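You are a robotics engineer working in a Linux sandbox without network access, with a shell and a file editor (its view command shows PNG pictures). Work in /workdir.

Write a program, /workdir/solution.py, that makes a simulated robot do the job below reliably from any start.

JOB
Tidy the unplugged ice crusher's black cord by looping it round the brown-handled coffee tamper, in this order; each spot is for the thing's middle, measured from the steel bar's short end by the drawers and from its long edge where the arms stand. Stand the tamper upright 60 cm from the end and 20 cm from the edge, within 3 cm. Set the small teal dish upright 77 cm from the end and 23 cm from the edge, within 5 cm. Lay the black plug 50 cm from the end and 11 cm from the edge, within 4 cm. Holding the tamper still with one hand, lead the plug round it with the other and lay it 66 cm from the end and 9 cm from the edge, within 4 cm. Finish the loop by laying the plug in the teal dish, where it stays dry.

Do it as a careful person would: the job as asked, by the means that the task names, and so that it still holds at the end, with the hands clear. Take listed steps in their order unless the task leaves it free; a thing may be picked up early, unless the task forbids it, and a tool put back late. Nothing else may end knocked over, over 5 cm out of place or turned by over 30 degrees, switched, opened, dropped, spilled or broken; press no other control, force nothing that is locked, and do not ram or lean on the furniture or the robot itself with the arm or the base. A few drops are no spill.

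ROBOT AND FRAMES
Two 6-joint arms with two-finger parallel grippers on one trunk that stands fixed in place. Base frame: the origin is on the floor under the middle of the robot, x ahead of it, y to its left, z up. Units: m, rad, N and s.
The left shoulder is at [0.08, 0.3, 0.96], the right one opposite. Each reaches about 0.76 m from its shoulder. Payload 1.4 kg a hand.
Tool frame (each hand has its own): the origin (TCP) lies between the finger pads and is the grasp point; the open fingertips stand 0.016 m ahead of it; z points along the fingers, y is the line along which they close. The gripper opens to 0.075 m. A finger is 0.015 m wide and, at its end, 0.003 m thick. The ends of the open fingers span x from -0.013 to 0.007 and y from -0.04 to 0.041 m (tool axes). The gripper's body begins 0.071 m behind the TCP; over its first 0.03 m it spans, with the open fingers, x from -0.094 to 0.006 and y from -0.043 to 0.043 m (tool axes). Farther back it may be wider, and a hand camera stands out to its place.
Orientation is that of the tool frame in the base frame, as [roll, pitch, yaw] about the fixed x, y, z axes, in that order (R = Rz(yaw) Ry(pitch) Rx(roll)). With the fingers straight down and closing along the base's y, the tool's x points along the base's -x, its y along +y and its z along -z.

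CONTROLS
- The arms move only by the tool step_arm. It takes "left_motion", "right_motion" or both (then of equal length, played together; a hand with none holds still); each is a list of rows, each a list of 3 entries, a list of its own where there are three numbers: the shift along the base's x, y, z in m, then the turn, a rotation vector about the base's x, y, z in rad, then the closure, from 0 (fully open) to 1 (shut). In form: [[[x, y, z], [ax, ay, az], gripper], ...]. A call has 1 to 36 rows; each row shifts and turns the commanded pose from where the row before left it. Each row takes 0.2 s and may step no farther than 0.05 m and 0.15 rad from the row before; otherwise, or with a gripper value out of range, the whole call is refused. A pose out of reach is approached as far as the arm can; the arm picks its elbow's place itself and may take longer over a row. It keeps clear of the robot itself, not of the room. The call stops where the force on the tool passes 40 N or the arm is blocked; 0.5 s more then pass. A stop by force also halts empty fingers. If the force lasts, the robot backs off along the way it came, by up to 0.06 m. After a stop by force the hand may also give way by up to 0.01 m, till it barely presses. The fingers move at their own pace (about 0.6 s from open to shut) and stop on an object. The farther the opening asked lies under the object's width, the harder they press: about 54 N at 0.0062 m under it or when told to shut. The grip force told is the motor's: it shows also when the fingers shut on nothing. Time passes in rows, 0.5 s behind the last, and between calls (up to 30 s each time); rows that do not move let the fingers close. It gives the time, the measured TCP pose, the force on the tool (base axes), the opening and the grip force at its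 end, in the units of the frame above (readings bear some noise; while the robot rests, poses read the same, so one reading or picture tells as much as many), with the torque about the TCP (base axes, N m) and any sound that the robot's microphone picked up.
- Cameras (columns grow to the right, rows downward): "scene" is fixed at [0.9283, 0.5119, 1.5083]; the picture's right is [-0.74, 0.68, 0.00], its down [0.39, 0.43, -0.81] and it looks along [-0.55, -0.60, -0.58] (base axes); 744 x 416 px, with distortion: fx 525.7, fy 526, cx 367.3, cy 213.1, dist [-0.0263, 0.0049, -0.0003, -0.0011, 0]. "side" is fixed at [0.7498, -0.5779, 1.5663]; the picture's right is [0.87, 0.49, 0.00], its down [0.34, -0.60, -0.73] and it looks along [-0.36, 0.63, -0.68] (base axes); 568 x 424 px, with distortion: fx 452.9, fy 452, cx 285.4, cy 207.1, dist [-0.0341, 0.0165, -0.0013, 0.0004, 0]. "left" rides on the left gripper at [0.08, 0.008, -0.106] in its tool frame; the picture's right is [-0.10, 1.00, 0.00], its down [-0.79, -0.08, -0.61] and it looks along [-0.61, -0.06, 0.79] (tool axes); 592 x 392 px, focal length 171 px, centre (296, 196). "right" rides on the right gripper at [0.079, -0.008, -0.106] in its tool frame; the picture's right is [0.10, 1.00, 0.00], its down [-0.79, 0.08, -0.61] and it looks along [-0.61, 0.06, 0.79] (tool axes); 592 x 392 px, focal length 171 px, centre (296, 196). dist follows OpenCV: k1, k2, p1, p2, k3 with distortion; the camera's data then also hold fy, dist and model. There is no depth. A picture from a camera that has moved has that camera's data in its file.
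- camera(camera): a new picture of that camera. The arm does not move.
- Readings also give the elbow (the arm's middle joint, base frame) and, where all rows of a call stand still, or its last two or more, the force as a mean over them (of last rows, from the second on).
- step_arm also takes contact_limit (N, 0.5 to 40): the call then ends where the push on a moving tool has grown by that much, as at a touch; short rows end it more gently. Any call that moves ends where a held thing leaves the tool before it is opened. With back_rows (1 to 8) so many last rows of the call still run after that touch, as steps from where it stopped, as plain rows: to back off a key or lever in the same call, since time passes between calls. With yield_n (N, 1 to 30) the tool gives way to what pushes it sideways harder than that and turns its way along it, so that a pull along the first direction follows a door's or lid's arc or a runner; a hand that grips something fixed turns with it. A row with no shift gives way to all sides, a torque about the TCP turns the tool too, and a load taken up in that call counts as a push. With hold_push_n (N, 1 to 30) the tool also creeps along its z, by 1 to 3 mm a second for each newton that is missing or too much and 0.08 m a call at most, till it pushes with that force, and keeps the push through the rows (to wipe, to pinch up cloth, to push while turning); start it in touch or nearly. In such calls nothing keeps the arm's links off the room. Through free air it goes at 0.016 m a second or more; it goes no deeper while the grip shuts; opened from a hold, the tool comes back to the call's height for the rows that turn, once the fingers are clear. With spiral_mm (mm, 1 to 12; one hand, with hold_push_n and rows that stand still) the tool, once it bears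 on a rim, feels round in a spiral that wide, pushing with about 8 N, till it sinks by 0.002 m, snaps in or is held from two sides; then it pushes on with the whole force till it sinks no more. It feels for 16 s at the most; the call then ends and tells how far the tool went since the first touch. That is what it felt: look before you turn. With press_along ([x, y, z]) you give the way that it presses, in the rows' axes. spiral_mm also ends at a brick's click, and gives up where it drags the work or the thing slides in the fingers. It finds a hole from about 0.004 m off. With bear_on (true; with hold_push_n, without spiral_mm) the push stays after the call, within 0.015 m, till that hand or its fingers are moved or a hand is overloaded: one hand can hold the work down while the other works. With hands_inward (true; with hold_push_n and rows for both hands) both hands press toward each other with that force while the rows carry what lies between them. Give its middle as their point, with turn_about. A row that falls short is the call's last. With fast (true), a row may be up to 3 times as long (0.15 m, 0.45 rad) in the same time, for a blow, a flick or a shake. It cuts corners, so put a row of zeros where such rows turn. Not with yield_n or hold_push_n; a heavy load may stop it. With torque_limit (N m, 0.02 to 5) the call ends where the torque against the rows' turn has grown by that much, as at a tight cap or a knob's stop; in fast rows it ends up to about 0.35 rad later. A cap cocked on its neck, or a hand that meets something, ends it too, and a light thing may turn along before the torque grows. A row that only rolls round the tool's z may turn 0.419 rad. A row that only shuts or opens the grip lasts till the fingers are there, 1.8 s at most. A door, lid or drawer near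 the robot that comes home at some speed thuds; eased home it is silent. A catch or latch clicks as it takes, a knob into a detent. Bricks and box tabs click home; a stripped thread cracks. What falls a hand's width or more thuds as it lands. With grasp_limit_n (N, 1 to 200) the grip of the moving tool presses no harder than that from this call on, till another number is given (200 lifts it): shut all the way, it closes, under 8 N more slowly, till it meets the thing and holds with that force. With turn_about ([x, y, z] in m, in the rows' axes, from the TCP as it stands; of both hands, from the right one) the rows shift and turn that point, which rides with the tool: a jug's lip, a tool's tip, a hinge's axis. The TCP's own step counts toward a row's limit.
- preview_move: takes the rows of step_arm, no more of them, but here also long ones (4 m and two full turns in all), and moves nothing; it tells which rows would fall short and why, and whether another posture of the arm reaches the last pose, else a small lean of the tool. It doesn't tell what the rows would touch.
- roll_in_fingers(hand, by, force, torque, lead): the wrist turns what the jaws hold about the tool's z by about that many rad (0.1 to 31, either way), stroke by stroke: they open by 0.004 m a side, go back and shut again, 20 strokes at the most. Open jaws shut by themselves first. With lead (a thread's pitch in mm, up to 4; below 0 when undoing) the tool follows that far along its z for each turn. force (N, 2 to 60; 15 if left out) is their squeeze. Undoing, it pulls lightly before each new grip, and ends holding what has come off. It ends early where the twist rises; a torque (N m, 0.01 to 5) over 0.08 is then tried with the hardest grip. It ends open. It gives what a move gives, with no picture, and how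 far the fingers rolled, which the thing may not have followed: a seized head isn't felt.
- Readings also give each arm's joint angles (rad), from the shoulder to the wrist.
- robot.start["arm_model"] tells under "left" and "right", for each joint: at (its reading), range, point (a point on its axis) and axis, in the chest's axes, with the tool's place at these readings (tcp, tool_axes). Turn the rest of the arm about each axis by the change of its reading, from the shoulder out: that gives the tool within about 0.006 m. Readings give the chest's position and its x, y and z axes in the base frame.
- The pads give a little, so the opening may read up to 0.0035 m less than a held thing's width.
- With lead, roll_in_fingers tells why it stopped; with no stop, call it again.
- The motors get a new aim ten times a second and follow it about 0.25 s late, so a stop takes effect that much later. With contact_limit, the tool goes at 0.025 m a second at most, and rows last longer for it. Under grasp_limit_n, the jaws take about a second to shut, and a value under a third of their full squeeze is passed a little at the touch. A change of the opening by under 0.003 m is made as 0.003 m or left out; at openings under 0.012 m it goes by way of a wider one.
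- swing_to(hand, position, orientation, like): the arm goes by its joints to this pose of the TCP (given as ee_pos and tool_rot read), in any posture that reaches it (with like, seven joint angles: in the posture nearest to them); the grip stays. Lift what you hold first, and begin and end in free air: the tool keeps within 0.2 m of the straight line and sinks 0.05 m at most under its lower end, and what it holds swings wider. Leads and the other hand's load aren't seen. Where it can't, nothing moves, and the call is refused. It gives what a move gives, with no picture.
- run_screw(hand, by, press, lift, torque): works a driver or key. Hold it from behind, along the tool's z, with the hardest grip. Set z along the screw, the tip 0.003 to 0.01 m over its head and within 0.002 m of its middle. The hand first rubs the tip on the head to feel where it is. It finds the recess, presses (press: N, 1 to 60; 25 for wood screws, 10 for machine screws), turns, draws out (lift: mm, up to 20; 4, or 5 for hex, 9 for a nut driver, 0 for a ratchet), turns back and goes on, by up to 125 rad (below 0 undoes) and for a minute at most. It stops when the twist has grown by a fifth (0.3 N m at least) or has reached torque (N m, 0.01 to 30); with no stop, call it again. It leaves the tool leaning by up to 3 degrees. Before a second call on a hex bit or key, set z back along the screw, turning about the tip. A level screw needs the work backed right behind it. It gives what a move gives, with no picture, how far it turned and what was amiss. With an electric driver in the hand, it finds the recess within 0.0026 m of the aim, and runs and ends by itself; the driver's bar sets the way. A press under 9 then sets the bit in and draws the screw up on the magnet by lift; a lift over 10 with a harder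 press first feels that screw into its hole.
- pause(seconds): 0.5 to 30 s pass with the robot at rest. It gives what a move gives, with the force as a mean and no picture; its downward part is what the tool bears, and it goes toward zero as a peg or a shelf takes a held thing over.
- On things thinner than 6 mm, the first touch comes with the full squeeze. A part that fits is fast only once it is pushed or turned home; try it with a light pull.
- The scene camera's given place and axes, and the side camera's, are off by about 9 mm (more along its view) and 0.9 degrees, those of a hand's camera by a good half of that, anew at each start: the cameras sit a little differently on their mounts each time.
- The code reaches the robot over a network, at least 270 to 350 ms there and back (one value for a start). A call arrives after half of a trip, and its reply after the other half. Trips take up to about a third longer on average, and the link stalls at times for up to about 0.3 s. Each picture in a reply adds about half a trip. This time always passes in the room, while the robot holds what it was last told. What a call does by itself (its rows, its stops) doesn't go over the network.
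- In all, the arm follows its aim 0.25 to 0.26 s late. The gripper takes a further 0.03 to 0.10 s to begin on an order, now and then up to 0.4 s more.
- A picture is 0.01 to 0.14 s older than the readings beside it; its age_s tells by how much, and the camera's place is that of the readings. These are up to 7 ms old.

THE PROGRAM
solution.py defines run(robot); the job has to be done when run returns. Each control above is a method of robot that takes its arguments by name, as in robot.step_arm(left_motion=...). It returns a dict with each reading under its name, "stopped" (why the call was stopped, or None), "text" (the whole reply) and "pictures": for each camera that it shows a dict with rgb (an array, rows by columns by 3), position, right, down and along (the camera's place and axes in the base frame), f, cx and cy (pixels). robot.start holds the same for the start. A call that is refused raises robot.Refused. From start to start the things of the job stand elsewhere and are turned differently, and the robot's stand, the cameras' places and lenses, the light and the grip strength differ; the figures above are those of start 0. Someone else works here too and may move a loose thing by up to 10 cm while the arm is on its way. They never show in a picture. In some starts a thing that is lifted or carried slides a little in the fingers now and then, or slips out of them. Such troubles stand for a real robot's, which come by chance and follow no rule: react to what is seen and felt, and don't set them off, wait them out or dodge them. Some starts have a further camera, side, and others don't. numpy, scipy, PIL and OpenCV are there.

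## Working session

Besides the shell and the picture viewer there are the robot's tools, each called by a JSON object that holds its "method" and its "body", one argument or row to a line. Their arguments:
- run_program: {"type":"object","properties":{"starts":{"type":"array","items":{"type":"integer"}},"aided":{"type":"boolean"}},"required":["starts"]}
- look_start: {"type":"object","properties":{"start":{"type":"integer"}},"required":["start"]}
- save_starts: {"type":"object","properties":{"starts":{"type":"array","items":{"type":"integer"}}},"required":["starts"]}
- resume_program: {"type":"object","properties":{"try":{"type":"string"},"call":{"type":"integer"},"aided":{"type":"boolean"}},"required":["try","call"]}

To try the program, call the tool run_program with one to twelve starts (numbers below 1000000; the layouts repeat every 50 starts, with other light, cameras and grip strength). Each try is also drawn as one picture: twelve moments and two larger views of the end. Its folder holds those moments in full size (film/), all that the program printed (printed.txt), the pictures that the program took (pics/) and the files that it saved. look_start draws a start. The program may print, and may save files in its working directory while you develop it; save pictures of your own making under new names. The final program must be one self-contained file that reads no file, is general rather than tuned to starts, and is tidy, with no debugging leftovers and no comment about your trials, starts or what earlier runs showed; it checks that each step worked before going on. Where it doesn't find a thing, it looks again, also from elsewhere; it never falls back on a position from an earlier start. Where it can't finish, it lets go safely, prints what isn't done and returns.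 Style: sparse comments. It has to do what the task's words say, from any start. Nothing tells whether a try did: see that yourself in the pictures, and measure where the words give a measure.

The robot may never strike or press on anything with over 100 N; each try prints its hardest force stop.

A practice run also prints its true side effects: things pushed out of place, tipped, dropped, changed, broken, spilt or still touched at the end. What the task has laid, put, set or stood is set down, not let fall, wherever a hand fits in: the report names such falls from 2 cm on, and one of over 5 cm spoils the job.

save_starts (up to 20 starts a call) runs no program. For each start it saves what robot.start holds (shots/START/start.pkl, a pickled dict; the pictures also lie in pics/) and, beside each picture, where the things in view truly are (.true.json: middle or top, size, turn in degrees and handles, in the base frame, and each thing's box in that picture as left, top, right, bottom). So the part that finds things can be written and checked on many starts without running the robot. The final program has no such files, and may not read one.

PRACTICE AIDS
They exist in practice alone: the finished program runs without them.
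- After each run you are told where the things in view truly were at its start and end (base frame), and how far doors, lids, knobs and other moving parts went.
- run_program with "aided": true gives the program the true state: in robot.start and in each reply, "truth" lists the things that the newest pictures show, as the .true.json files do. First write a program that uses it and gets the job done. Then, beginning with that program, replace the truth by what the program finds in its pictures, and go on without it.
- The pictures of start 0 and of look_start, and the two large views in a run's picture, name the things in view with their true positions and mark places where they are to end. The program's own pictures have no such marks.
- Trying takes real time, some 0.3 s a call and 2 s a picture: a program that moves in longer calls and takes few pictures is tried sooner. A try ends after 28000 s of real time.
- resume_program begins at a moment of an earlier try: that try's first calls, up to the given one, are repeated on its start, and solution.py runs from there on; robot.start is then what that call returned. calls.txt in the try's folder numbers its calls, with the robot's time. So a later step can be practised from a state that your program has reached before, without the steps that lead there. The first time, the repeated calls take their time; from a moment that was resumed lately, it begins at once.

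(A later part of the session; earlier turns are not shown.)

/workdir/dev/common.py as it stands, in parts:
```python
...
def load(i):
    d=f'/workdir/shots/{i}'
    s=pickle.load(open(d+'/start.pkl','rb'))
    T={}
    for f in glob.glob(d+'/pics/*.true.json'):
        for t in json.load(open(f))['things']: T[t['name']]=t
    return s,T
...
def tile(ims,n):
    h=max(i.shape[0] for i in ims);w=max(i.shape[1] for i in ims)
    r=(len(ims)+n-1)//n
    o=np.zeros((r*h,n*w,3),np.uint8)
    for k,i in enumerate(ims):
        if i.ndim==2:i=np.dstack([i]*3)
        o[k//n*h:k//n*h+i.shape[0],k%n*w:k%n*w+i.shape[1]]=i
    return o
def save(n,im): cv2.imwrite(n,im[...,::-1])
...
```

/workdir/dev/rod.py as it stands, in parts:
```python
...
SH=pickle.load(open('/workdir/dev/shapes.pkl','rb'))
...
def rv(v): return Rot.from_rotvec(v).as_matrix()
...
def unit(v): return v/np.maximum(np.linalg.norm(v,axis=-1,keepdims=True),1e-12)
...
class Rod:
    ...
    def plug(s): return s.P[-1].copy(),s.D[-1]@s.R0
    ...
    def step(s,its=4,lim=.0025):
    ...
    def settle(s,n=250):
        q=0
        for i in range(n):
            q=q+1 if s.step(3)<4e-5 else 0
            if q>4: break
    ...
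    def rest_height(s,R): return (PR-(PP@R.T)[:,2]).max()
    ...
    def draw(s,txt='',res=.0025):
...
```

```bash
cd /workdir && cat dev/cords.py dev/shapes.py dev/r2.py dev/exp1.py dev/exp2.py dev/seq.py dev/common.py; ls runs; ls view | head -50
```

```text
import sys; sys.path.insert(0,'/workdir/dev')
from manh import *
ims=[]
for i in range(50):
    s,T=load(i); c=np.array(T['steel bar top']['top']); e,n=c[0]-.38,c[1]-1.14
    best=max((s['pictures'][k] for k in('scene','side')),key=lambda p:(p['position'][0]<e+.42)*2+(p['position'][1]<0)*.5+unit(p['position']-[e+.2,n+.5,.9])[2])
    q=level(best,False,np.radians(1))
    res=.0022;x1=e+.40;y1=n+.75
    im=ortho(q,e,x1,n+.22,y1,res,z=.915)
    im=(255*(im/255.)**.7).astype(np.uint8)
    cv2.circle(im,(int((y1-n-.6)/res),int((x1-e-.2)/res)),12,(0,255,0),1)
    cv2.putText(im,f"{i} {T['ice crusher plug']['yaw']-90:.0f}",(3,14),0,.5,(255,255,0),1)
    ims.append(im)
save('/workdir/view/m.png',tile(ims,7))
# plausible rest shapes from the truth's extreme points
import sys; sys.path.insert(0,'/workdir/dev')
from common import *
from scipy import optimize
N=20
def cordtruth(T):
    c=np.array(T['steel bar top']['top'])+[-.375,-1.143,0]
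    t=T['ice crusher cord'];p=T['ice crusher plug']
    return np.array(t['corners'])-c,np.array(t['centre'])-c,t['top_z']-.9,np.array(p['centre'])-c,np.radians(p['yaw']-90),p['tilt']
def fit(T,rng):
    C,m,top,pc,ph,tilt=cordtruth(T);A=np.array([.325,.523,.05])
    e=np.array([np.cos(ph),np.sin(ph),-.11]);e/=np.linalg.norm(e)
    body=pc+[0,0,.01];E=body+.031*e
    def nodes(v):
        d=np.c_[np.cos(v[:N])*np.cos(v[N:2*N]),np.sin(v[:N])*np.cos(v[N:2*N]),np.sin(v[N:2*N])]
        return np.vstack([A,A+np.cumsum(d*v[-1]/N,0)]),d
    def res(v):
        X,d=nodes(v);k=np.diff(np.vstack([d,-e]),axis=0)
        F=np.vstack([X,(X[1:]+X[:-1])/2]);dist=np.linalg.norm(F[:,None]-C,axis=-1).min(0)
        return np.r_[(X[-1]-E)*2,(X.mean(0)-m)*1.,(X.min(0)[:2]-C.min(0)[:2])*.7,(X.max(0)[:2]-C.max(0)[:2])*.7,dist*.5,(X[:,2].max()-top)*.7,np.minimum(X[:,2]-.004,0)*1.5,
          k.ravel()*.006,np.diff(k,axis=0).ravel()*.012,(v[-1]-.4)*.2,k[-1]*.01]
    best=None
    for tr in range(10):
        tot=(ph+np.pi)%(2*np.pi)+2*np.pi*[0,0,1,-1,0][tr%5];a0=np.pi+rng.normal()*.7
        s=np.linspace(0,1,N);v=np.r_[a0+(tot-a0)*s+rng.normal()*np.sin(np.pi*s),rng.normal(size=N)*.1+(top>.06)*np.sin(2*np.pi*s)*.6,.4]
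        r=optimize.least_squares(res,v,max_nfev=40)
        if best is None or r.cost<best.cost: best=r
    X,d=nodes(best.x);return dict(X=X,body=body,e=e,cost=best.cost,L=best.x[-1],top=top)
if __name__=='__main__':
    out={};rng=np.random.default_rng(0)
    for i in range(50):
        s,T=load(i)
        if 'ice crusher cord' not in T or 'ice crusher plug' not in T: print('no',i);continue
        out[i]=fit(T,rng);o=out[i];print(i,round(o['L'],3),round(o['cost']*1e6),round(o['top'],3),end=' | ',flush=True)
    pickle.dump(out,open('/workdir/dev/shapes.pkl','wb'))
import sys,time; sys.path.insert(0,'/workdir/dev')
from rod import *
import itertools
th=lambda r:np.degrees(np.arctan2(r.plug[1][1,1],r.plug[1][0,1]))
def st(r):
    X=r.X;p,R=r.plug;return f"p{(p*1000).round().astype(int)} t{np.degrees(np.arccos(R[2,2])):.0f} top{X[:,2].max()*1000:.0f} my{(X[X[:,1].argmax()]*1000).round().astype(int)}"
def apex(r,anchor,yaw,sq,legs):
    i=np.linalg.norm(r.P[:2*r.N]-[.15,.62,.006],axis=1).argmin();p=r.P[i].copy();u=unit(np.array(anchor)-[.16,.416,.031]);D0=r.D[r.seg[i]].copy()
    for a0,a1,h0,h1,deep in legs:
        if deep: D0=None
        for a,h in zip(np.linspace(a0,a1,abs(a1-a0)+2),np.linspace(h0,h1,abs(a1-a0)+2)):
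            Y=rv(-Z*np.radians(yaw)*a/180);v=p-anchor;v=v-(v-u*(v@u))*(sq*np.sin(np.radians(a))+deep);H=Y@rv(u*np.radians(h))
            if D0 is None:
                for _ in range(60): r.pin=(i,r.pin[1],r.D[r.seg[i]]);r.step()
                D0=H.T@r.D[r.seg[i]]
            r.pin=(i,anchor+Y@rv(u*np.radians(a))@v,H@D0);r.step()
    a=st(r);r.pin=None;r.settle();return a+' -> '+st(r)
print('obs 007: 45 33 33; 011 p[156 433] t63 top199 my[302 560 61] -> p[157 434] t45 top~160; 012 p[138 421] t90 top146 my[313 543 41] -> t90 top157..178 my[311 546 44]; 013 p[100 396] t90 top113 my[309 562 44] -> p[99 361] t180 top108 my[305 564 46]')
for EI,ky in itertools.product((.01,.02),(4,7,10,14,20,100)):
    r=Rod(9,EI,ky=ky);r.settle();o=[]
    for xy,t in(((.085,.41),-21),((.085,.405),-43),((.087,.408),-31)): r.lay(xy,Z*np.radians(t-th(r)));o.append(round(th(r)))
    print(EI,ky,o)
    r=Rod(9,EI,ky=ky);r.settle();print('    ',apex(r,np.array([.325,.523,.05]),30,0,[(0,90,0,45,0)]))
    r=Rod(9,EI,ky=ky);r.settle();print('    ',apex(r,np.array([.325,.523,.05]),30,0,[(0,90,0,45,0),(90,130,45,60,0),(130,148,60,55,0)]))
    r=Rod(9,EI,ky=ky);r.settle();print('    ',apex(r,np.array([.312,.545,.044]),35,.1,[(0,120,0,65,0),(120,165,-5,20,.06)]))
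class Exp(Job):
    def lay(s,arm,xy,th,k=1.):
        TAG(f'{xy} {th}');goal=s.world.spot(xy)
        try: (P,R),spin=s.take(arm,'plug',s.planner(arm,plug_grasps,goal,lambda sp:k*(s.theta+sp-np.radians(th))**2,(.012,.012)))
        except Trouble as e: print(e);return
        s.carry(arm,P,R);s.down(arm,P,R);s.theta+=spin;s.look('scene','side');s.tell()
        s.release(arm,OPEN);s.look('scene','side');s.tell()
    def take(s,arm,name,planner,force=200):
        plan,opening=planner(s.world.things[name])
        if plan is None: raise Trouble('no plan')
        cost,(P,R),spin=plan
        s.go(arm,*backed_off(P[0],R[0]));s.rig.fingers(arm,opening);s.rig.straight(arm,P[0],R[0]);s.rig.fingers(arm,0,force)
        return (P+arm.pose[0]-P[0],R),spin
    def carry(s,arm,P,R):
        s.rig.straight(arm,P[1],R[1],tries=1);s.rig.follow(arm,(P[2:-1],R[2:-1]),.015)
    def release(s,arm,opening):
        s.rig.fingers(arm,opening); s.back(arm)
    def run(s):
        w=s.world;L,Rr=s.left,s.right
        for a in(L,Rr):
            s.rig.straight(a,a.pose[0]*[1,1,0]+[0,0,max(.97,a.pose[0][2])],a.pose[1],.03,tries=1); s.go(a,*a.outward(.3,-10 if a is L else 0,1.11,30))
        TAG('survey');s.look('left','right','scene','side');s.tell();p0=(w.things['plug'].at-w.spot((0,0)))[:2].round(3);t0=round(np.degrees(s.theta))
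        s.move(L,'tamper',tamper_grasps,w.spot((.07,1.1)),lambda sp:.1*sp**2,(.05,.05));s.home(L)
        s.lay(Rr,(.11,.5),t0);s.lay(Rr,(.11,.5),t0-30);s.lay(Rr,(.06,.38),t0);s.lay(Rr,(.2,.42),t0);s.lay(Rr,tuple(p0),t0)
        s.lay(Rr,(.09,.66),t0-40);s.home(Rr);s.lay(L,(.23,.77),t0-90,.2);s.home(L);s.look('scene','side','left')
def run(robot):
    try: Exp(robot).run()
    except Trouble as e: print('TROUBLE',e)
    finally: DUMP()
def fit_path(plan,arm,P,wish,width,q0=None):
    d=np.radians(grid(np.arange(-60,61,12),np.arange(-48,49,12),np.arange(-60,61,12)))
    out=[];q=q0
    for p,W in zip(P,wish):
        R=turn(d)@W;pp=np.tile(p,(len(R),1))
        c=(d**2).sum(1)+plan.strain(arm,pp,R,width,('plug',))
        j=arm.joints(pp,R)[0]
        if q is not None: c+=1.5*((j-q)**2).sum(1)
        k=c.argmin();NOTE('fit',c[k],np.degrees(d[k]),np.degrees(j[k]).round());out.append(R[k]);q=j[k]
    return np.array(P),np.array(out)
class Exp(Job):
    def run(s):
        w=s.world;L,A=s.left,s.right
        for a in(L,A):
            s.rig.straight(a,a.pose[0]*[1,1,0]+[0,0,max(.97,a.pose[0][2])],a.pose[1],.03,tries=1); s.go(a,*a.outward(.3,-10 if a is L else 0,1.11,30))
        o=w.spot((0,0));anchor=o+[.312,.545,.044];apex=o+[.15,.62,.006];pl=w.things['plug'].middle
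        u=unit(anchor-pl);al=np.arctan2(u[1],u[0])
        R=pointing(al,np.radians(35));p=apex+[0,0,.012]
        s.go(A,p+[0,0,.06],R);s.rig.fingers(A,.05);s.rig.straight(A,p+[0,0,.025],R)
        print(s.rig.follow(A,line(A.pose,(p-[0,0,.02],R),2),.005,contact_limit=8)[:10],A.pose[0]-o)
        s.rig.fingers(A,0);print('w',A.width)
        p=A.pose[0]
        def at(a,h,deep=0):
            Y=yawed(-np.radians(35)*a/180);v=p-anchor;v=v-(v-u*(v@u))*(.1*np.sin(np.radians(a))+deep)
            return anchor+Y@turn(u*np.radians(a))@v,Y@turn(u*np.radians(h))@R
        def arc(a0,a1,h0,h1,deep=0):
            P=[at(a,h,deep) for a,h in zip(np.linspace(a0,a1,8),np.linspace(h0,h1,8))]
            path=fit_path(s.plan,A,[x[0] for x in P],[x[1] for x in P],.02,A.joints(*A.pose)[0])
            print(a1,s.rig.follow(A,path,.015),A.width);TAG(f'arc {a1}');s.look('scene');s.tell()
        arc(0,120,0,90)
        s.rig.fingers(A,.016)
        arc(120,120,90,-20,.06);s.rig.fingers(A,0)
        arc(120,165,-20,30,.06)
        s.rig.fingers(A,.05);TAG('let go');s.look('scene');s.back(A);s.home(A);TAG('end');s.look('scene','side','right','left');s.tell()
def run(robot):
    try: Exp(robot).run()
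    except Trouble as e: print('TROUBLE',e)
    finally: DUMP()
import sys; sys.path.insert(0,'/workdir/dev')
from common import *
ims=[]
cams=sys.argv[1].split(',');sel=None
for run in sys.argv[2:]:
  if ':' in run: run,sel=run.split(':');sel=[int(x) for x in sel.split(',')]
  for k,v in enumerate(views(run,cams)):
    if sel and k not in sel: continue
    T=v['T'];c=np.array(T['steel bar top']['top'])+[-.375,-1.143,0]
    u=proj(v['pic'],c+[.2,.62,.04])[0];d=np.linalg.norm(v['pic']['position']-c-[.2,.62,0]);h=int(.25*v['pic']['f']/d)
    im=cv2.getRectSubPix(v['pic']['rgb'],(2*h,int(1.6*h)),tuple(u));im=cv2.resize(im,(330,264),interpolation=cv2.INTER_CUBIC)
    im=(255*(im/255.)**.75).astype(np.uint8)
    cv2.putText(im,f"{k} {v['tag'][:22]} {v['last']['clock']:.0f}",(5,16),0,.5,(255,255,0),1);ims.append(im)
save('/workdir/view/m.png',tile(ims,4))
import pickle, json, glob, os, numpy as np, cv2
def load(i):
    d=f'/workdir/shots/{i}'
    s=pickle.load(open(d+'/start.pkl','rb'))
    T={}
    for f in glob.glob(d+'/pics/*.true.json'):
        for t in json.load(open(f))['things']: T[t['name']]=t
    return s,T
def proj(p,P):
    P=np.atleast_2d(P)-p['position']
    x=P@p['right'];y=P@p['down'];z=P@p['along']
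    x=x/z;y=y/z
    if 'dist' in p:
        k1,k2,p1,p2,k3=p['dist'];r=x*x+y*y;g=1+k1*r+k2*r*r+k3*r**3
        x,y=x*g+2*p1*x*y+p2*(r+2*x*x),y*g+p1*(r+2*y*y)+2*p2*x*y
    return np.stack([p['cx']+p['f']*x,p['cy']+p.get('fy',p['f'])*y],1)
def tile(ims,n):
    h=max(i.shape[0] for i in ims);w=max(i.shape[1] for i in ims)
    r=(len(ims)+n-1)//n
    o=np.zeros((r*h,n*w,3),np.uint8)
    for k,i in enumerate(ims):
        if i.ndim==2:i=np.dstack([i]*3)
        o[k//n*h:k//n*h+i.shape[0],k%n*w:k%n*w+i.shape[1]]=i
    return o
def save(n,im): cv2.imwrite(n,im[...,::-1])
def ortho(p,x0,x1,y0,y1,res,z=0.9):
    xs=np.arange(x1,x0,-res);ys=np.arange(y1,y0,-res)
    X,Y=np.meshgrid(xs,ys,indexing='ij')
    P=np.stack([X.ravel(),Y.ravel(),np.full(X.size,z)],1)
    u=proj(p,P).astype(np.float32)
    u[(P-p['position'])@p['along']<0.01]=-1
    return cv2.remap(p['rgb'],u[:,0].reshape(X.shape),u[:,1].reshape(X.shape),cv2.INTER_LINEAR)
def views(run,cams=('left','right')):
    out=[]
    for d in sorted(glob.glob(f'/workdir/runs/{run}*')):
        L=pickle.load(open(d+'/log.pkl','rb')); T={}
        for e in L:
            for t in e[1].get('truth') or []: T.setdefault(t['name'],t)
        for k,e in enumerate(L):
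            r=e[1]
            T=dict(T)
            for t in r.get('truth') or []: T[t['name']]=t
            for c,p in r['pictures'].items():
                if c in cams: out.append(dict(run=os.path.basename(d),k=k,tag=e[0],cam=c,pic=p,T=T,last=e[2]))
    return out
PROF={'coffee tamper':[(0,.0275),(.010,.0275),(.012,.012),(.03,.010),(.065,.0165),(.075,.0165),(.088,.011)],
 'olive dish':[(0,.028),(.037,.045)],'copper jigger':[(0,.019),(.032,.008),(.086,.023)]}
def draw(p,T,sc=1,im=None,EX=.36,EY=1.14):
    if im is None: im=cv2.resize(p['rgb'],None,fx=sc,fy=sc,interpolation=cv2.INTER_CUBIC)
    def line(P,col):
        ok=(P-p['position'])@p['along']>.02
        if ok.sum()<2: return
        u=(proj(p,P[ok])+.5)*sc-.5
        cv2.polylines(im,[np.round(np.clip(u,-5000,5000)*16).astype(np.int32)],False,col,1,cv2.LINE_AA,4)
    a=np.linspace(0,2*np.pi,40)
    for n,pr in PROF.items():
        if n in T:
            c=T[n]['centre']
            for z,r in (pr[0],pr[-1]): line(np.stack([c[0]+r*np.cos(a),c[1]+r*np.sin(a),0*a+z+.9],1),(0,255,0))
    c=np.array(T['steel bar top']['top']);t=np.linspace(0,1,50)[:,None]
    line(c+[-EX,-EY,0]+t*[0,2,0],(0,255,255));line(c+[-EX,-EY,0]+t*[2*EX,0,0],(0,255,255));line(c+[EX,-EY,0]+t*[0,2,0],(0,255,255))
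    if 'ice crusher plug' in T:
        q=np.array(T['ice crusher plug']['centre']);line(q+(t-.5)*[0,0,.043],(255,0,255))
    return im
002_start1
005_start0
006_start12
006_start3
006_start7
007_start9
008_start9
009_start0
009_start9
010_start0
011_start9
012_start9
013_start9
m.png
```

```bash
cd /workdir && python dev/cords.py && cp view/m.png view/cords.png && python dev/r2.py
```

```text
obs 007: 45 33 33; 011 p[156 433] t63 top199 my[302 560 61] -> p[157 434] t45 top~160; 012 p[138 421] t90 top146 my[313 543 41] -> t90 top157..178 my[311 546 44]; 013 p[100 396] t90 top113 my[309 562 44] -> p[99 361] t180 top108 my[305 564 46]
0.01 4 [1, -20, -20]
     p[164 462  24] t79 top210 my[273 574 146] -> p[159 472  21] t54 top173 my[236 617 145]
     p[166 440  18] t150 top171 my[325 523  50] -> p[171 437  18] t155 top167 my[325 523  50]
     p[160 395  19] t152 top114 my[307 560  47] -> p[169 396  12] t179 top111 my[307 559  47]
0.01 7 [10, -5, -7]
     p[174 460  25] t82 top209 my[284 573 127] -> p[170 469  22] t53 top160 my[218 625 145]
     p[187 394  19] t144 top171 my[318 524  70] -> p[184 406  21] t103 top199 my[301 532 107]
     p[158 408  24] t114 top120 my[306 559  46] -> p[158 419  21] t89 top159 my[303 560  60]
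0.01 10 [21, 4, 4]
     p[172 449  29] t80 top209 my[284 573 126] -> p[166 464  26] t39 top127 my[214 644 116]
     p[187 376  19] t140 top172 my[317 526  69] -> p[184 392  20] t87 top195 my[287 544 121]
     p[158 405  23] t96 top121 my[302 555  50] -> p[152 421  22] t53 top153 my[269 577  86]
0.01 14 [37, 21, 21]
     p[172 450  29] t80 top207 my[281 572 122] -> p[162 478  31] t7 top50 my[203 678  50]
     p[187 377  19] t142 top174 my[315 528  68] -> p[181 403  21] t54 top175 my[252 573 136]
     p[163 393  24] t91 top123 my[281 548  68] -> p[125 439  29] t15 top50 my[187 629  44]
0.01 20 [62, 47, 48]
     p[172 450  26] t80 top205 my[276 573 114] -> p[162 486  30] t9 top50 my[193 681   4]
     p[186 381  19] t143 top173 my[312 530  64] -> p[179 409  23] t48 top149 my[224 594 120]
     p[195 405  11] t175 top124 my[272 546  56] -> p[140 448  31] t7 top50 my[186 650   4]
0.01 100 [64, 63, 64]
     p[172 450  25] t80 top203 my[274 573 111] -> p[162 486  30] t8 top50 my[195 681   3]
     p[185 390  18] t149 top166 my[290 535  63] -> p[170 446  30] t9 top50 my[189 650   3]
     p[195 405  11] t176 top125 my[272 546  56] -> p[138 453  30] t9 top50 my[192 655   3]
0.02 4 [-1, -19, -19]
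     p[173 451  27] t77 top209 my[275 574 147] -> p[170 460  21] t54 top177 my[237 608 151]
     p[183 393  20] t132 top175 my[325 523  50] -> p[182 400  21] t112 top193 my[319 524  70]
     p[160 407  22] t123 top120 my[309 560  53] -> p[161 412  22] t116 top143 my[310 561  49]
0.02 7 [11, -7, -6]
     p[171 424  40] t71 top208 my[285 574 128] -> p[165 437  25] t43 top150 my[226 616 132]
     p[184 349  20] t117 top178 my[318 525  70] -> p[181 360  21] t81 top194 my[301 532 107]
     p[158 407  23] t107 top125 my[306 559  53] -> p[157 418  21] t78 top164 my[302 563  66]
0.02 10 [22, 5, 6]
     p[171 426  39] t71 top207 my[284 574 126] -> p[163 443  28] t32 top121 my[204 634 112]
     p[184 352  20] t117 top183 my[317 527  69] -> p[180 371  21] t60 top189 my[274 548 136]
     p[160 403  23] t93 top135 my[305 546  61] -> p[151 422  23] t51 top162 my[255 579 112]
0.02 14 [39, 22, 23]
     p[170 426  37] t71 top204 my[279 575 119] -> p[159 452  31] t12 top65 my[185 657  64]
     p[184 355  19] t118 top184 my[315 529  67] -> p[180 376  22] t52 top174 my[248 564 136]
     p[162 395  22] t80 top134 my[282 548  71] -> p[127 435  30] t5 top70 my[192 633  65]
0.02 20 [63, 49, 50]
     p[170 426  34] t71 top199 my[273 577 108] -> p[157 461  30] t8 top50 my[199 663   3]
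     p[183 359  19] t121 top182 my[299 532  80] -> p[179 388  28] t37 top132 my[216 592 107]
     p[195 405  10] t177 top134 my[273 547  60] -> p[138 452  30] t7 top50 my[191 656   3]
0.02 100 [63, 63, 64]
     p[170 426  33] t71 top198 my[273 577 106] -> p[157 461  30] t7 top50 my[199 663   3]
     p[182 367  19] t127 top172 my[291 540  62] -> p[165 417  30] t8 top50 my[197 631   3]
     p[196 405  10] t177 top134 my[274 548  58] -> p[139 453  30] t8 top50 my[193 656   3]
```

View /workdir/view/cords.png

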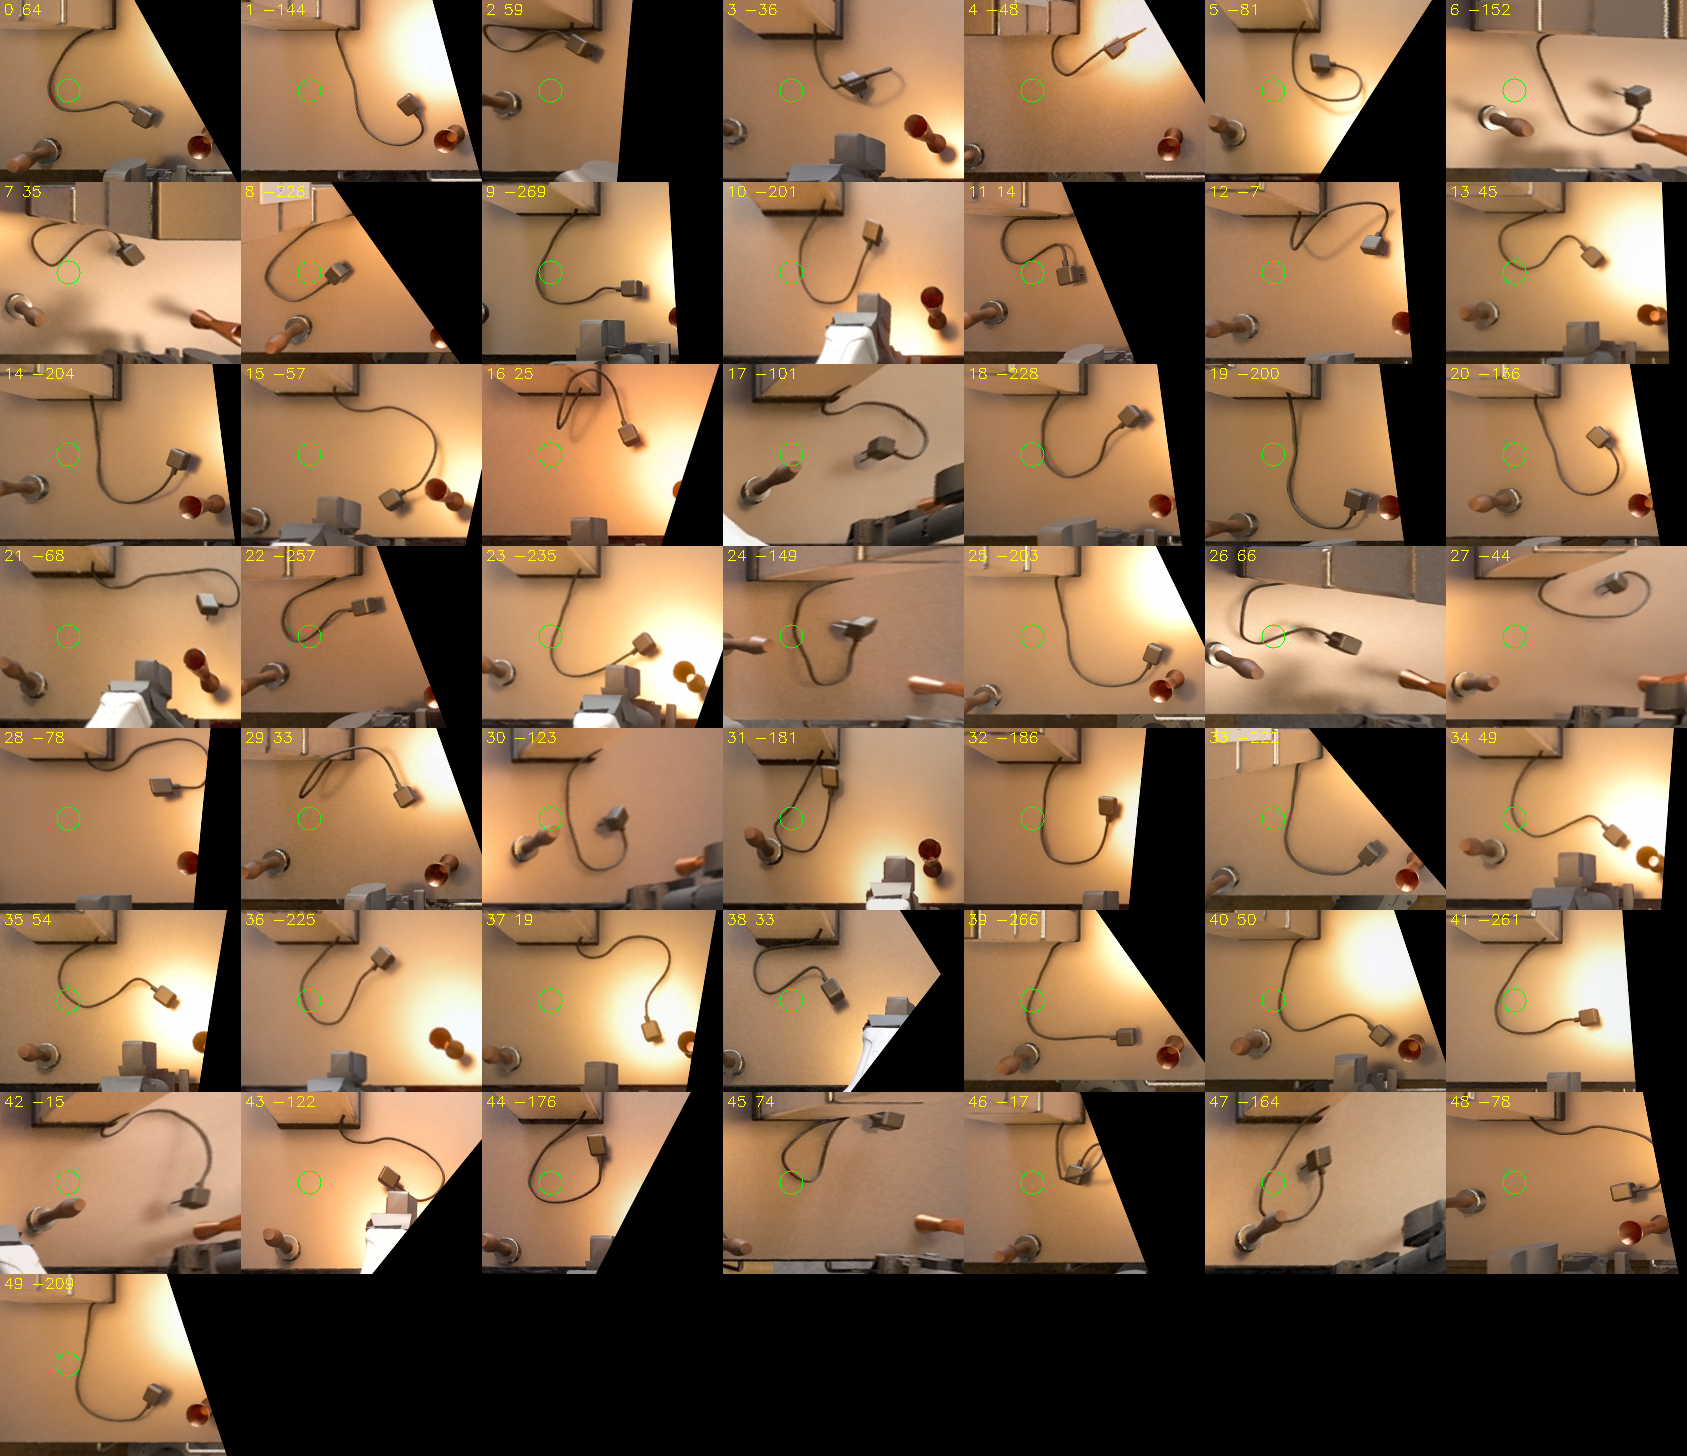

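```bash
cd /workdir && cat > dev/r3.py <<'E'
import sys,time; sys.path.insert(0,'/workdir/dev')
from rod import *
from common import tile,save
from multiprocessing import Pool
d2r=np.radians
def th0(i):
    X=SH[i]['X'];d=np.diff(X,axis=0);a=np.unwrap(np.r_[np.pi,np.arctan2(d[:,1],d[:,0]),np.arctan2(-SH[i]['e'][1],-SH[i]['e'][0])]);return np.degrees(a[-1]-np.pi)
def frame(th,roll=0,pitch=0): return rv(Z*d2r(th-90))@rv([d2r(pitch-6),0,0])@rv([0,d2r(roll),0])
class Run:
    def __init__(s,i,**k):
        s.r=Rod(i,**k);s.r.settle(30);s.i=i;s.ims=[];s.pose=np.r_[s.r.plug[0],th0(i),0,0];s.maxF=0
    def to(s,*pose,bow=0):
        pose=np.r_[pose,np.zeros(6-len(pose))];a=s.pose;n=int(max(np.linalg.norm((pose-a)[:3])/.004,np.abs(pose-a)[3:].max()/3,2));r=s.r
        side=np.cross(Z,unit((pose-a)[:3]*[1,1,0]))
        for t in np.linspace(0,1,n+1)[1:]:
            q=a+t*(pose-a);p=q[:3]+bow*4*t*(1-t)*side;R=frame(*q[3:]);v=p+.031*R[:,1]-r.A;L=SH[s.i]['L']-.003
            p=p-unit(v)*max(np.linalg.norm(v)-L,0);p[2]=max(p[2],r.rest_height(R))
            r.grip=(p,R);r.step();s.maxF=max(s.maxF,np.linalg.norm(r.F.get('tamper',np.zeros(3))[:2]))
        s.pose=pose
    def up(s,h=.015): s.to(*(s.pose+[0,0,h,0,0,0]))
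    def free(s):
        r=s.r;r.settle(10);r.grip=None;r.settle();p,R=r.plug;th=np.degrees(np.arctan2(R[1,1],R[0,1]));th=s.pose[3]+(th-s.pose[3]+180)%360-180
        pitch=np.degrees(np.arcsin(np.clip(R[2,1],-1,1)))+6;B=frame(th,0,pitch).T@R;roll=np.degrees(np.arctan2(B[0,2],B[2,2]))
        s.jump=np.linalg.norm((p-s.pose[:3])[:2]);s.pose=np.r_[p,th,roll,pitch]
    def shot(s,t=''): s.ims.append(s.r.draw(f"{s.i} {t} th{s.pose[3]:.0f} h{s.r.X[:,2].max()*100:.0f}"))
def show(f,args,n=None):
    with Pool(2) as p: out=p.map(f,args)
    k=max(map(len,out));ims=[im for o in out for im in o+[o[0]*0]*(k-len(o))]
    save('/workdir/view/m.png',tile(ims,n or k))
E
cat > dev/r4.py <<'E'
from r3 import *
def f(a):
    i,ky=a;s=Run(i,ky=ky);s.shot(f'ky{ky}');s.up(.03)
    s.to(-.13,.5,.06,0);s.to(-.05,.45,.05,-60);s.to(.11,.52,.045,-140);s.shot();s.to(.2,.58,.04,-200);s.shot();s.to(.11,.5,.04,-120);s.to(.11,.5,.03,-120);s.free();s.shot(f'j{s.jump*100:.0f}')
    return s.ims
if __name__=='__main__':
    t=time.time();show(f,[(i,ky) for i in(0,5,9,13,16,17,31,3) for ky in(7,14)],8);print(time.time()-t)
E
cd dev && OMP_NUM_THREADS=1 OPENBLAS_NUM_THREADS=1 python r4.py
```

```text
4.234276294708252
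```

View /workdir/view/m.png

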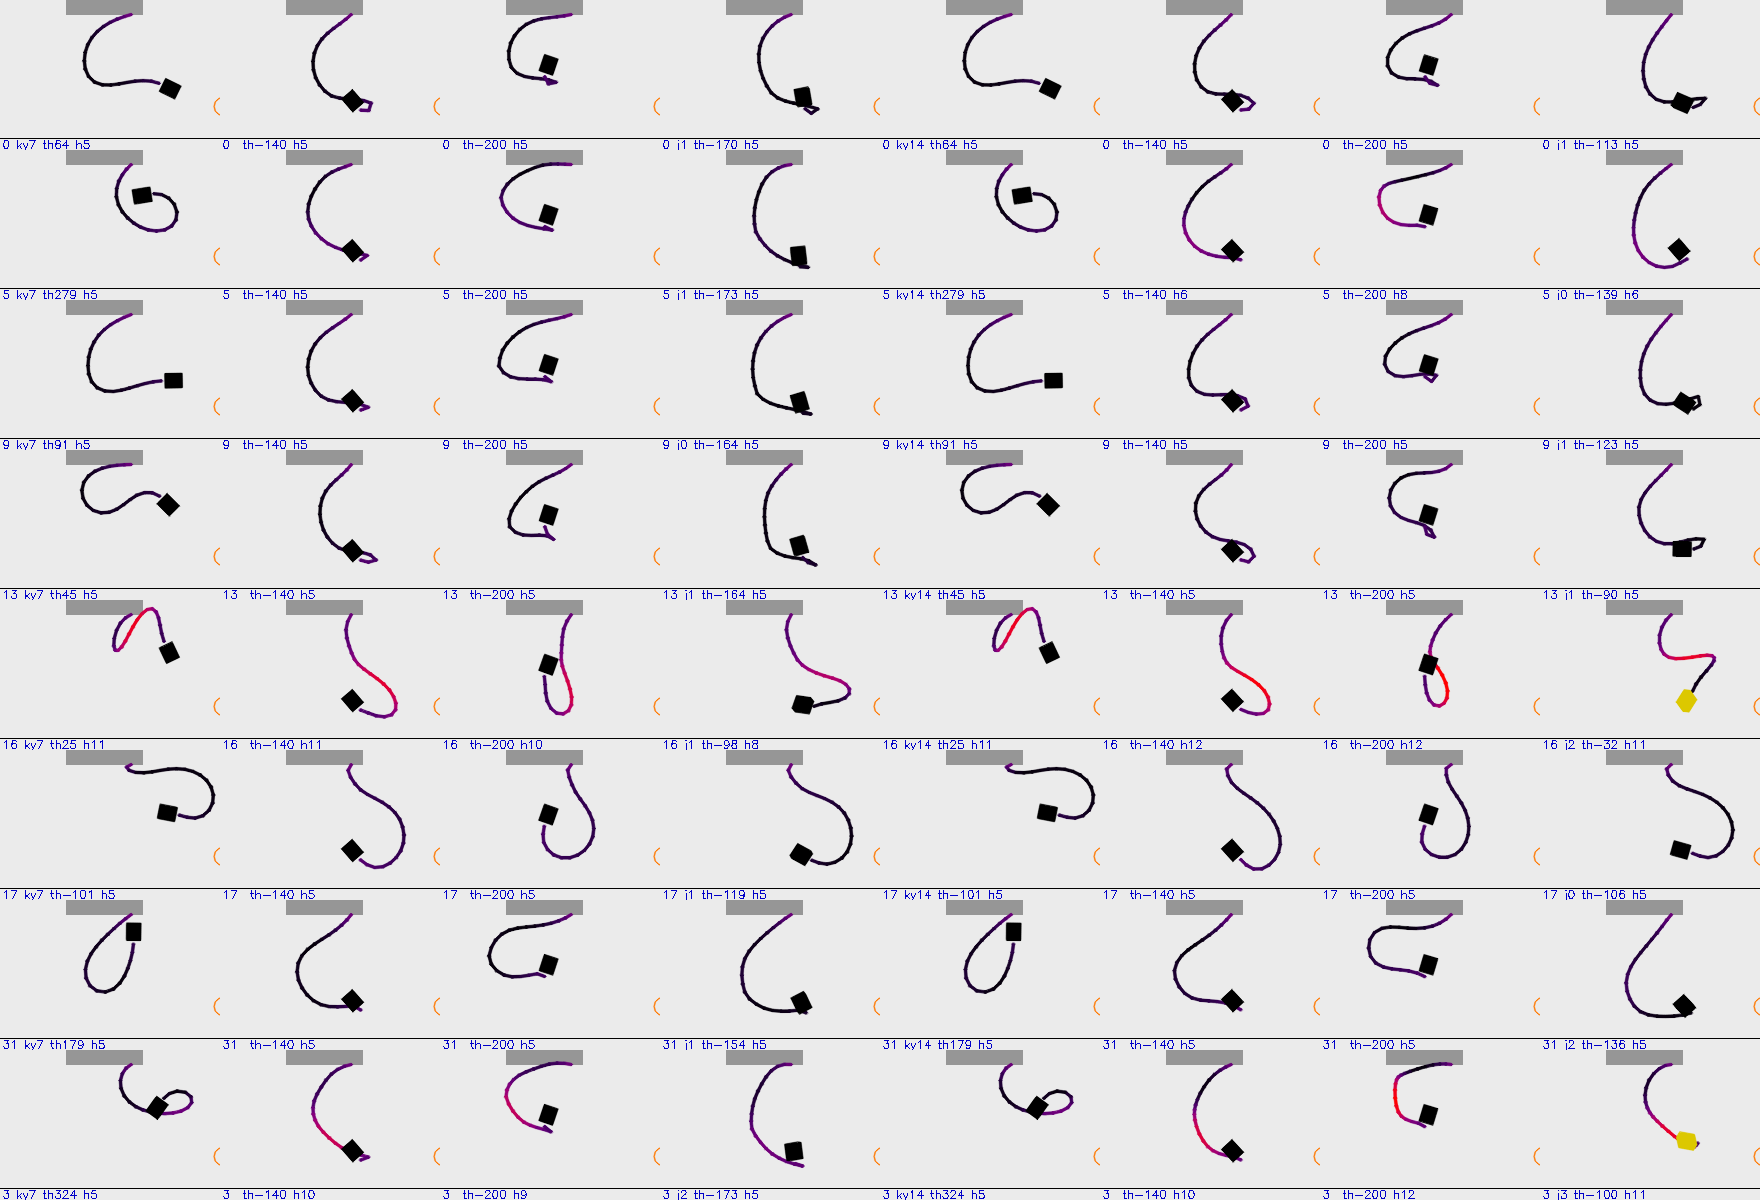

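```bash
cd /workdir && python -c "
import sys; sys.path.insert(0,'dev')
from common import *
s,T=load(9)
for n in ('ice crusher cord','ice crusher plug'): print(T[n])
"; ls runs/013_start9; cat runs/013_start9/calls.txt | head -8; python dev/seq.py scene 007 008 010
```

```text
{'name': 'ice crusher cord', 'centre': [0.562, -0.123, 0.915], 'corners': [[0.49, -0.084, 0.909], [0.514, -0.246, 0.928], [0.68, -0.17, 0.95], [0.585, -0.065, 0.905]], 'top_z': 0.95, 'box': [12, 303, 149, 356]}
{'name': 'ice crusher plug', 'centre': [0.515, -0.277, 0.921], 'size': [0.036, 0.04, 0.043], 'yaw': -179.0, 'tilt': 8, 'foot_top_z': [0.897, 0.945], 'box': [0, 308, 22, 339]}
calls.txt
film
film.png
log.pkl
notes.txt
pics
printed.txt
solution.py
1 1.4 s step_arm
2 3.3 s step_arm
3 4.8 s step_arm
4 6.7 s step_arm
5 9.7 s step_arm
6 11.3 s step_arm
7 13.0 s step_arm
8 14.2 s step_arm
```

View /workdir/view/m.png

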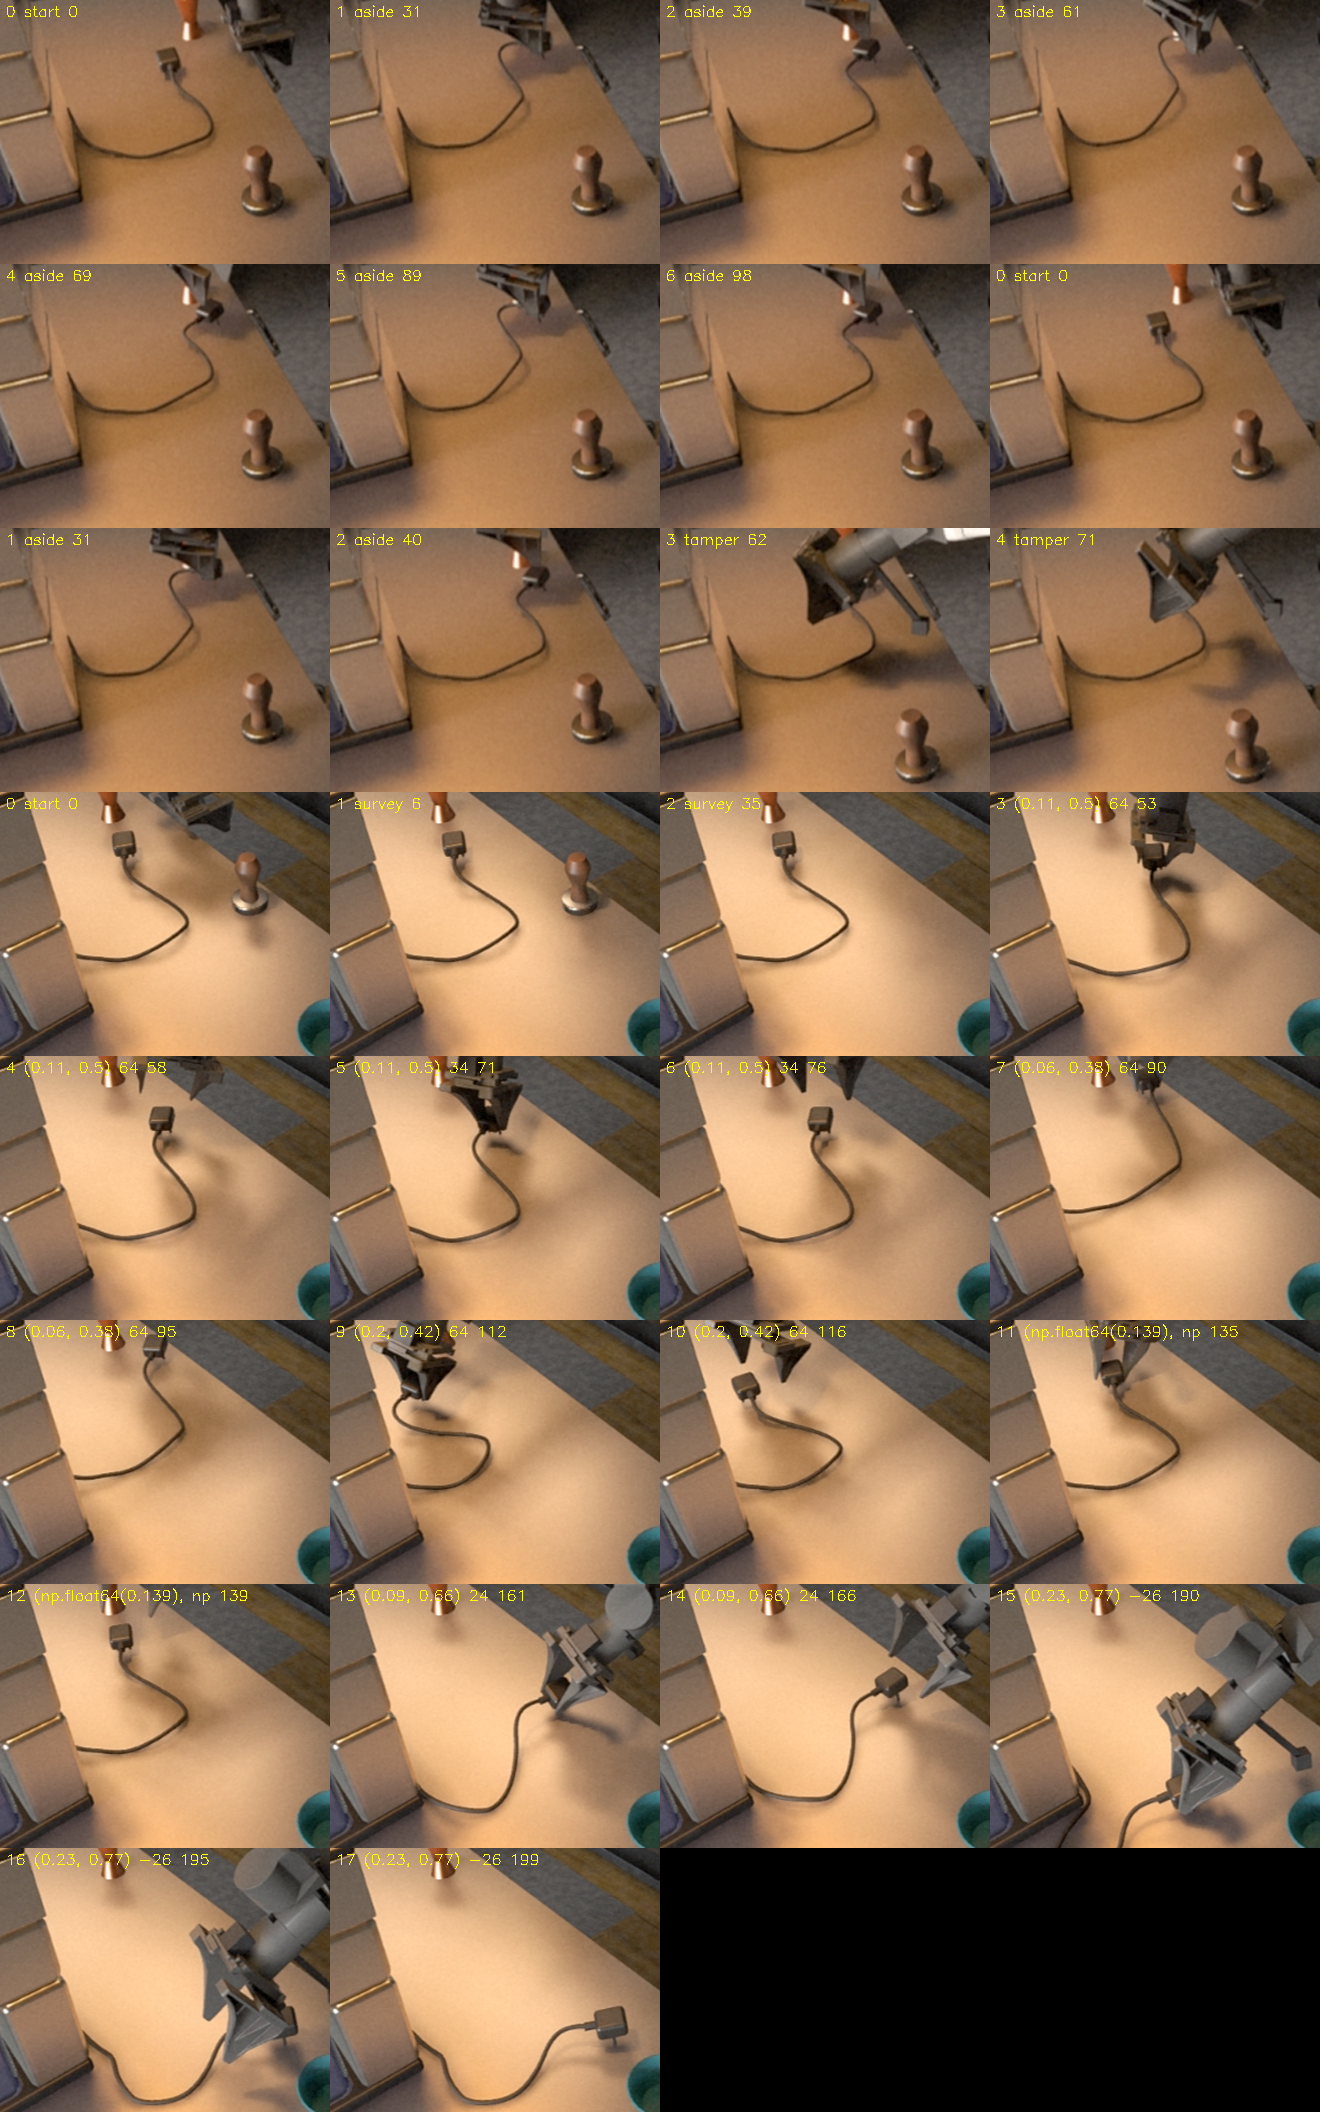

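```bash
cd /workdir && python - <<'E'
import re
s=open('dev/r3.py').read()
s=s.replace("def to(s,*pose,bow=0):","def to(s,*pose,bow=0,tamper=None,slack=.003):")
s=s.replace("        side=np.cross","        t0=r.tamper\n        if tamper is not None: n=max(n,int(np.linalg.norm(tamper-t0)/.003))\n        side=np.cross")
s=s.replace("L=SH[s.i]['L']-.003","L=SH[s.i]['L']-slack\n            if tamper is not None: r.tamper=t0+t*(tamper-t0)")
s=s.replace("    def up(s","    def polar(s,az,d,z,*a,**k): s.to(.325+d*np.cos(d2r(az)),.523+d*np.sin(d2r(az)),z,*a,**k)\n    def up(s")
open('dev/r3.py','w').write(s)
E
cat > dev/r4.py <<'E'
from r3 import *
def f(a):
    i,ky,m=a;s=Run(i,ky=ky);r=s.r;s.up(.03);D=SH[i]['L']+.031
    if m==0:
        s.polar(200,D,.05,20,slack=-.001);s.polar(215,D,.05,35,slack=-.001)
        s.polar(200,D-.004,.04,-10,slack=0);s.polar(180,D-.015,.035,-50);s.polar(170,D-.04,.035,-70);s.shot(f'ky{ky}');s.to(.11,.5,.04,-110);s.to(.11,.5,.03,-110)
    else:
        s.polar(200,D-.02,.05,20);r.tamper=np.array([.15,.65]);r.held=True
        s.polar(200,D-.03,.05,0,tamper=np.array([.15,.52]))
        s.to(-.05,.55,.04,-50,tamper=np.array([.15,.46]));s.to(.03,.58,.04,-80);s.shot(f'ky{ky}')
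        s.to(.11,.5,.04,-110,tamper=np.array([.2,.6]));s.to(.11,.5,.03,-110)
    s.free();s.shot(f'j{s.jump*100:.0f}')
    return s.ims
if __name__=='__main__':
    t=time.time();show(f,[(i,ky,m) for i in(0,5,9,13,16,17,31,3) for m in(0,1) for ky in(7,14)],8);print(time.time()-t)
E
cd dev && export OMP_NUM_THREADS=1 OPENBLAS_NUM_THREADS=1 && python r4.py
```

```text
12.350652694702148
```

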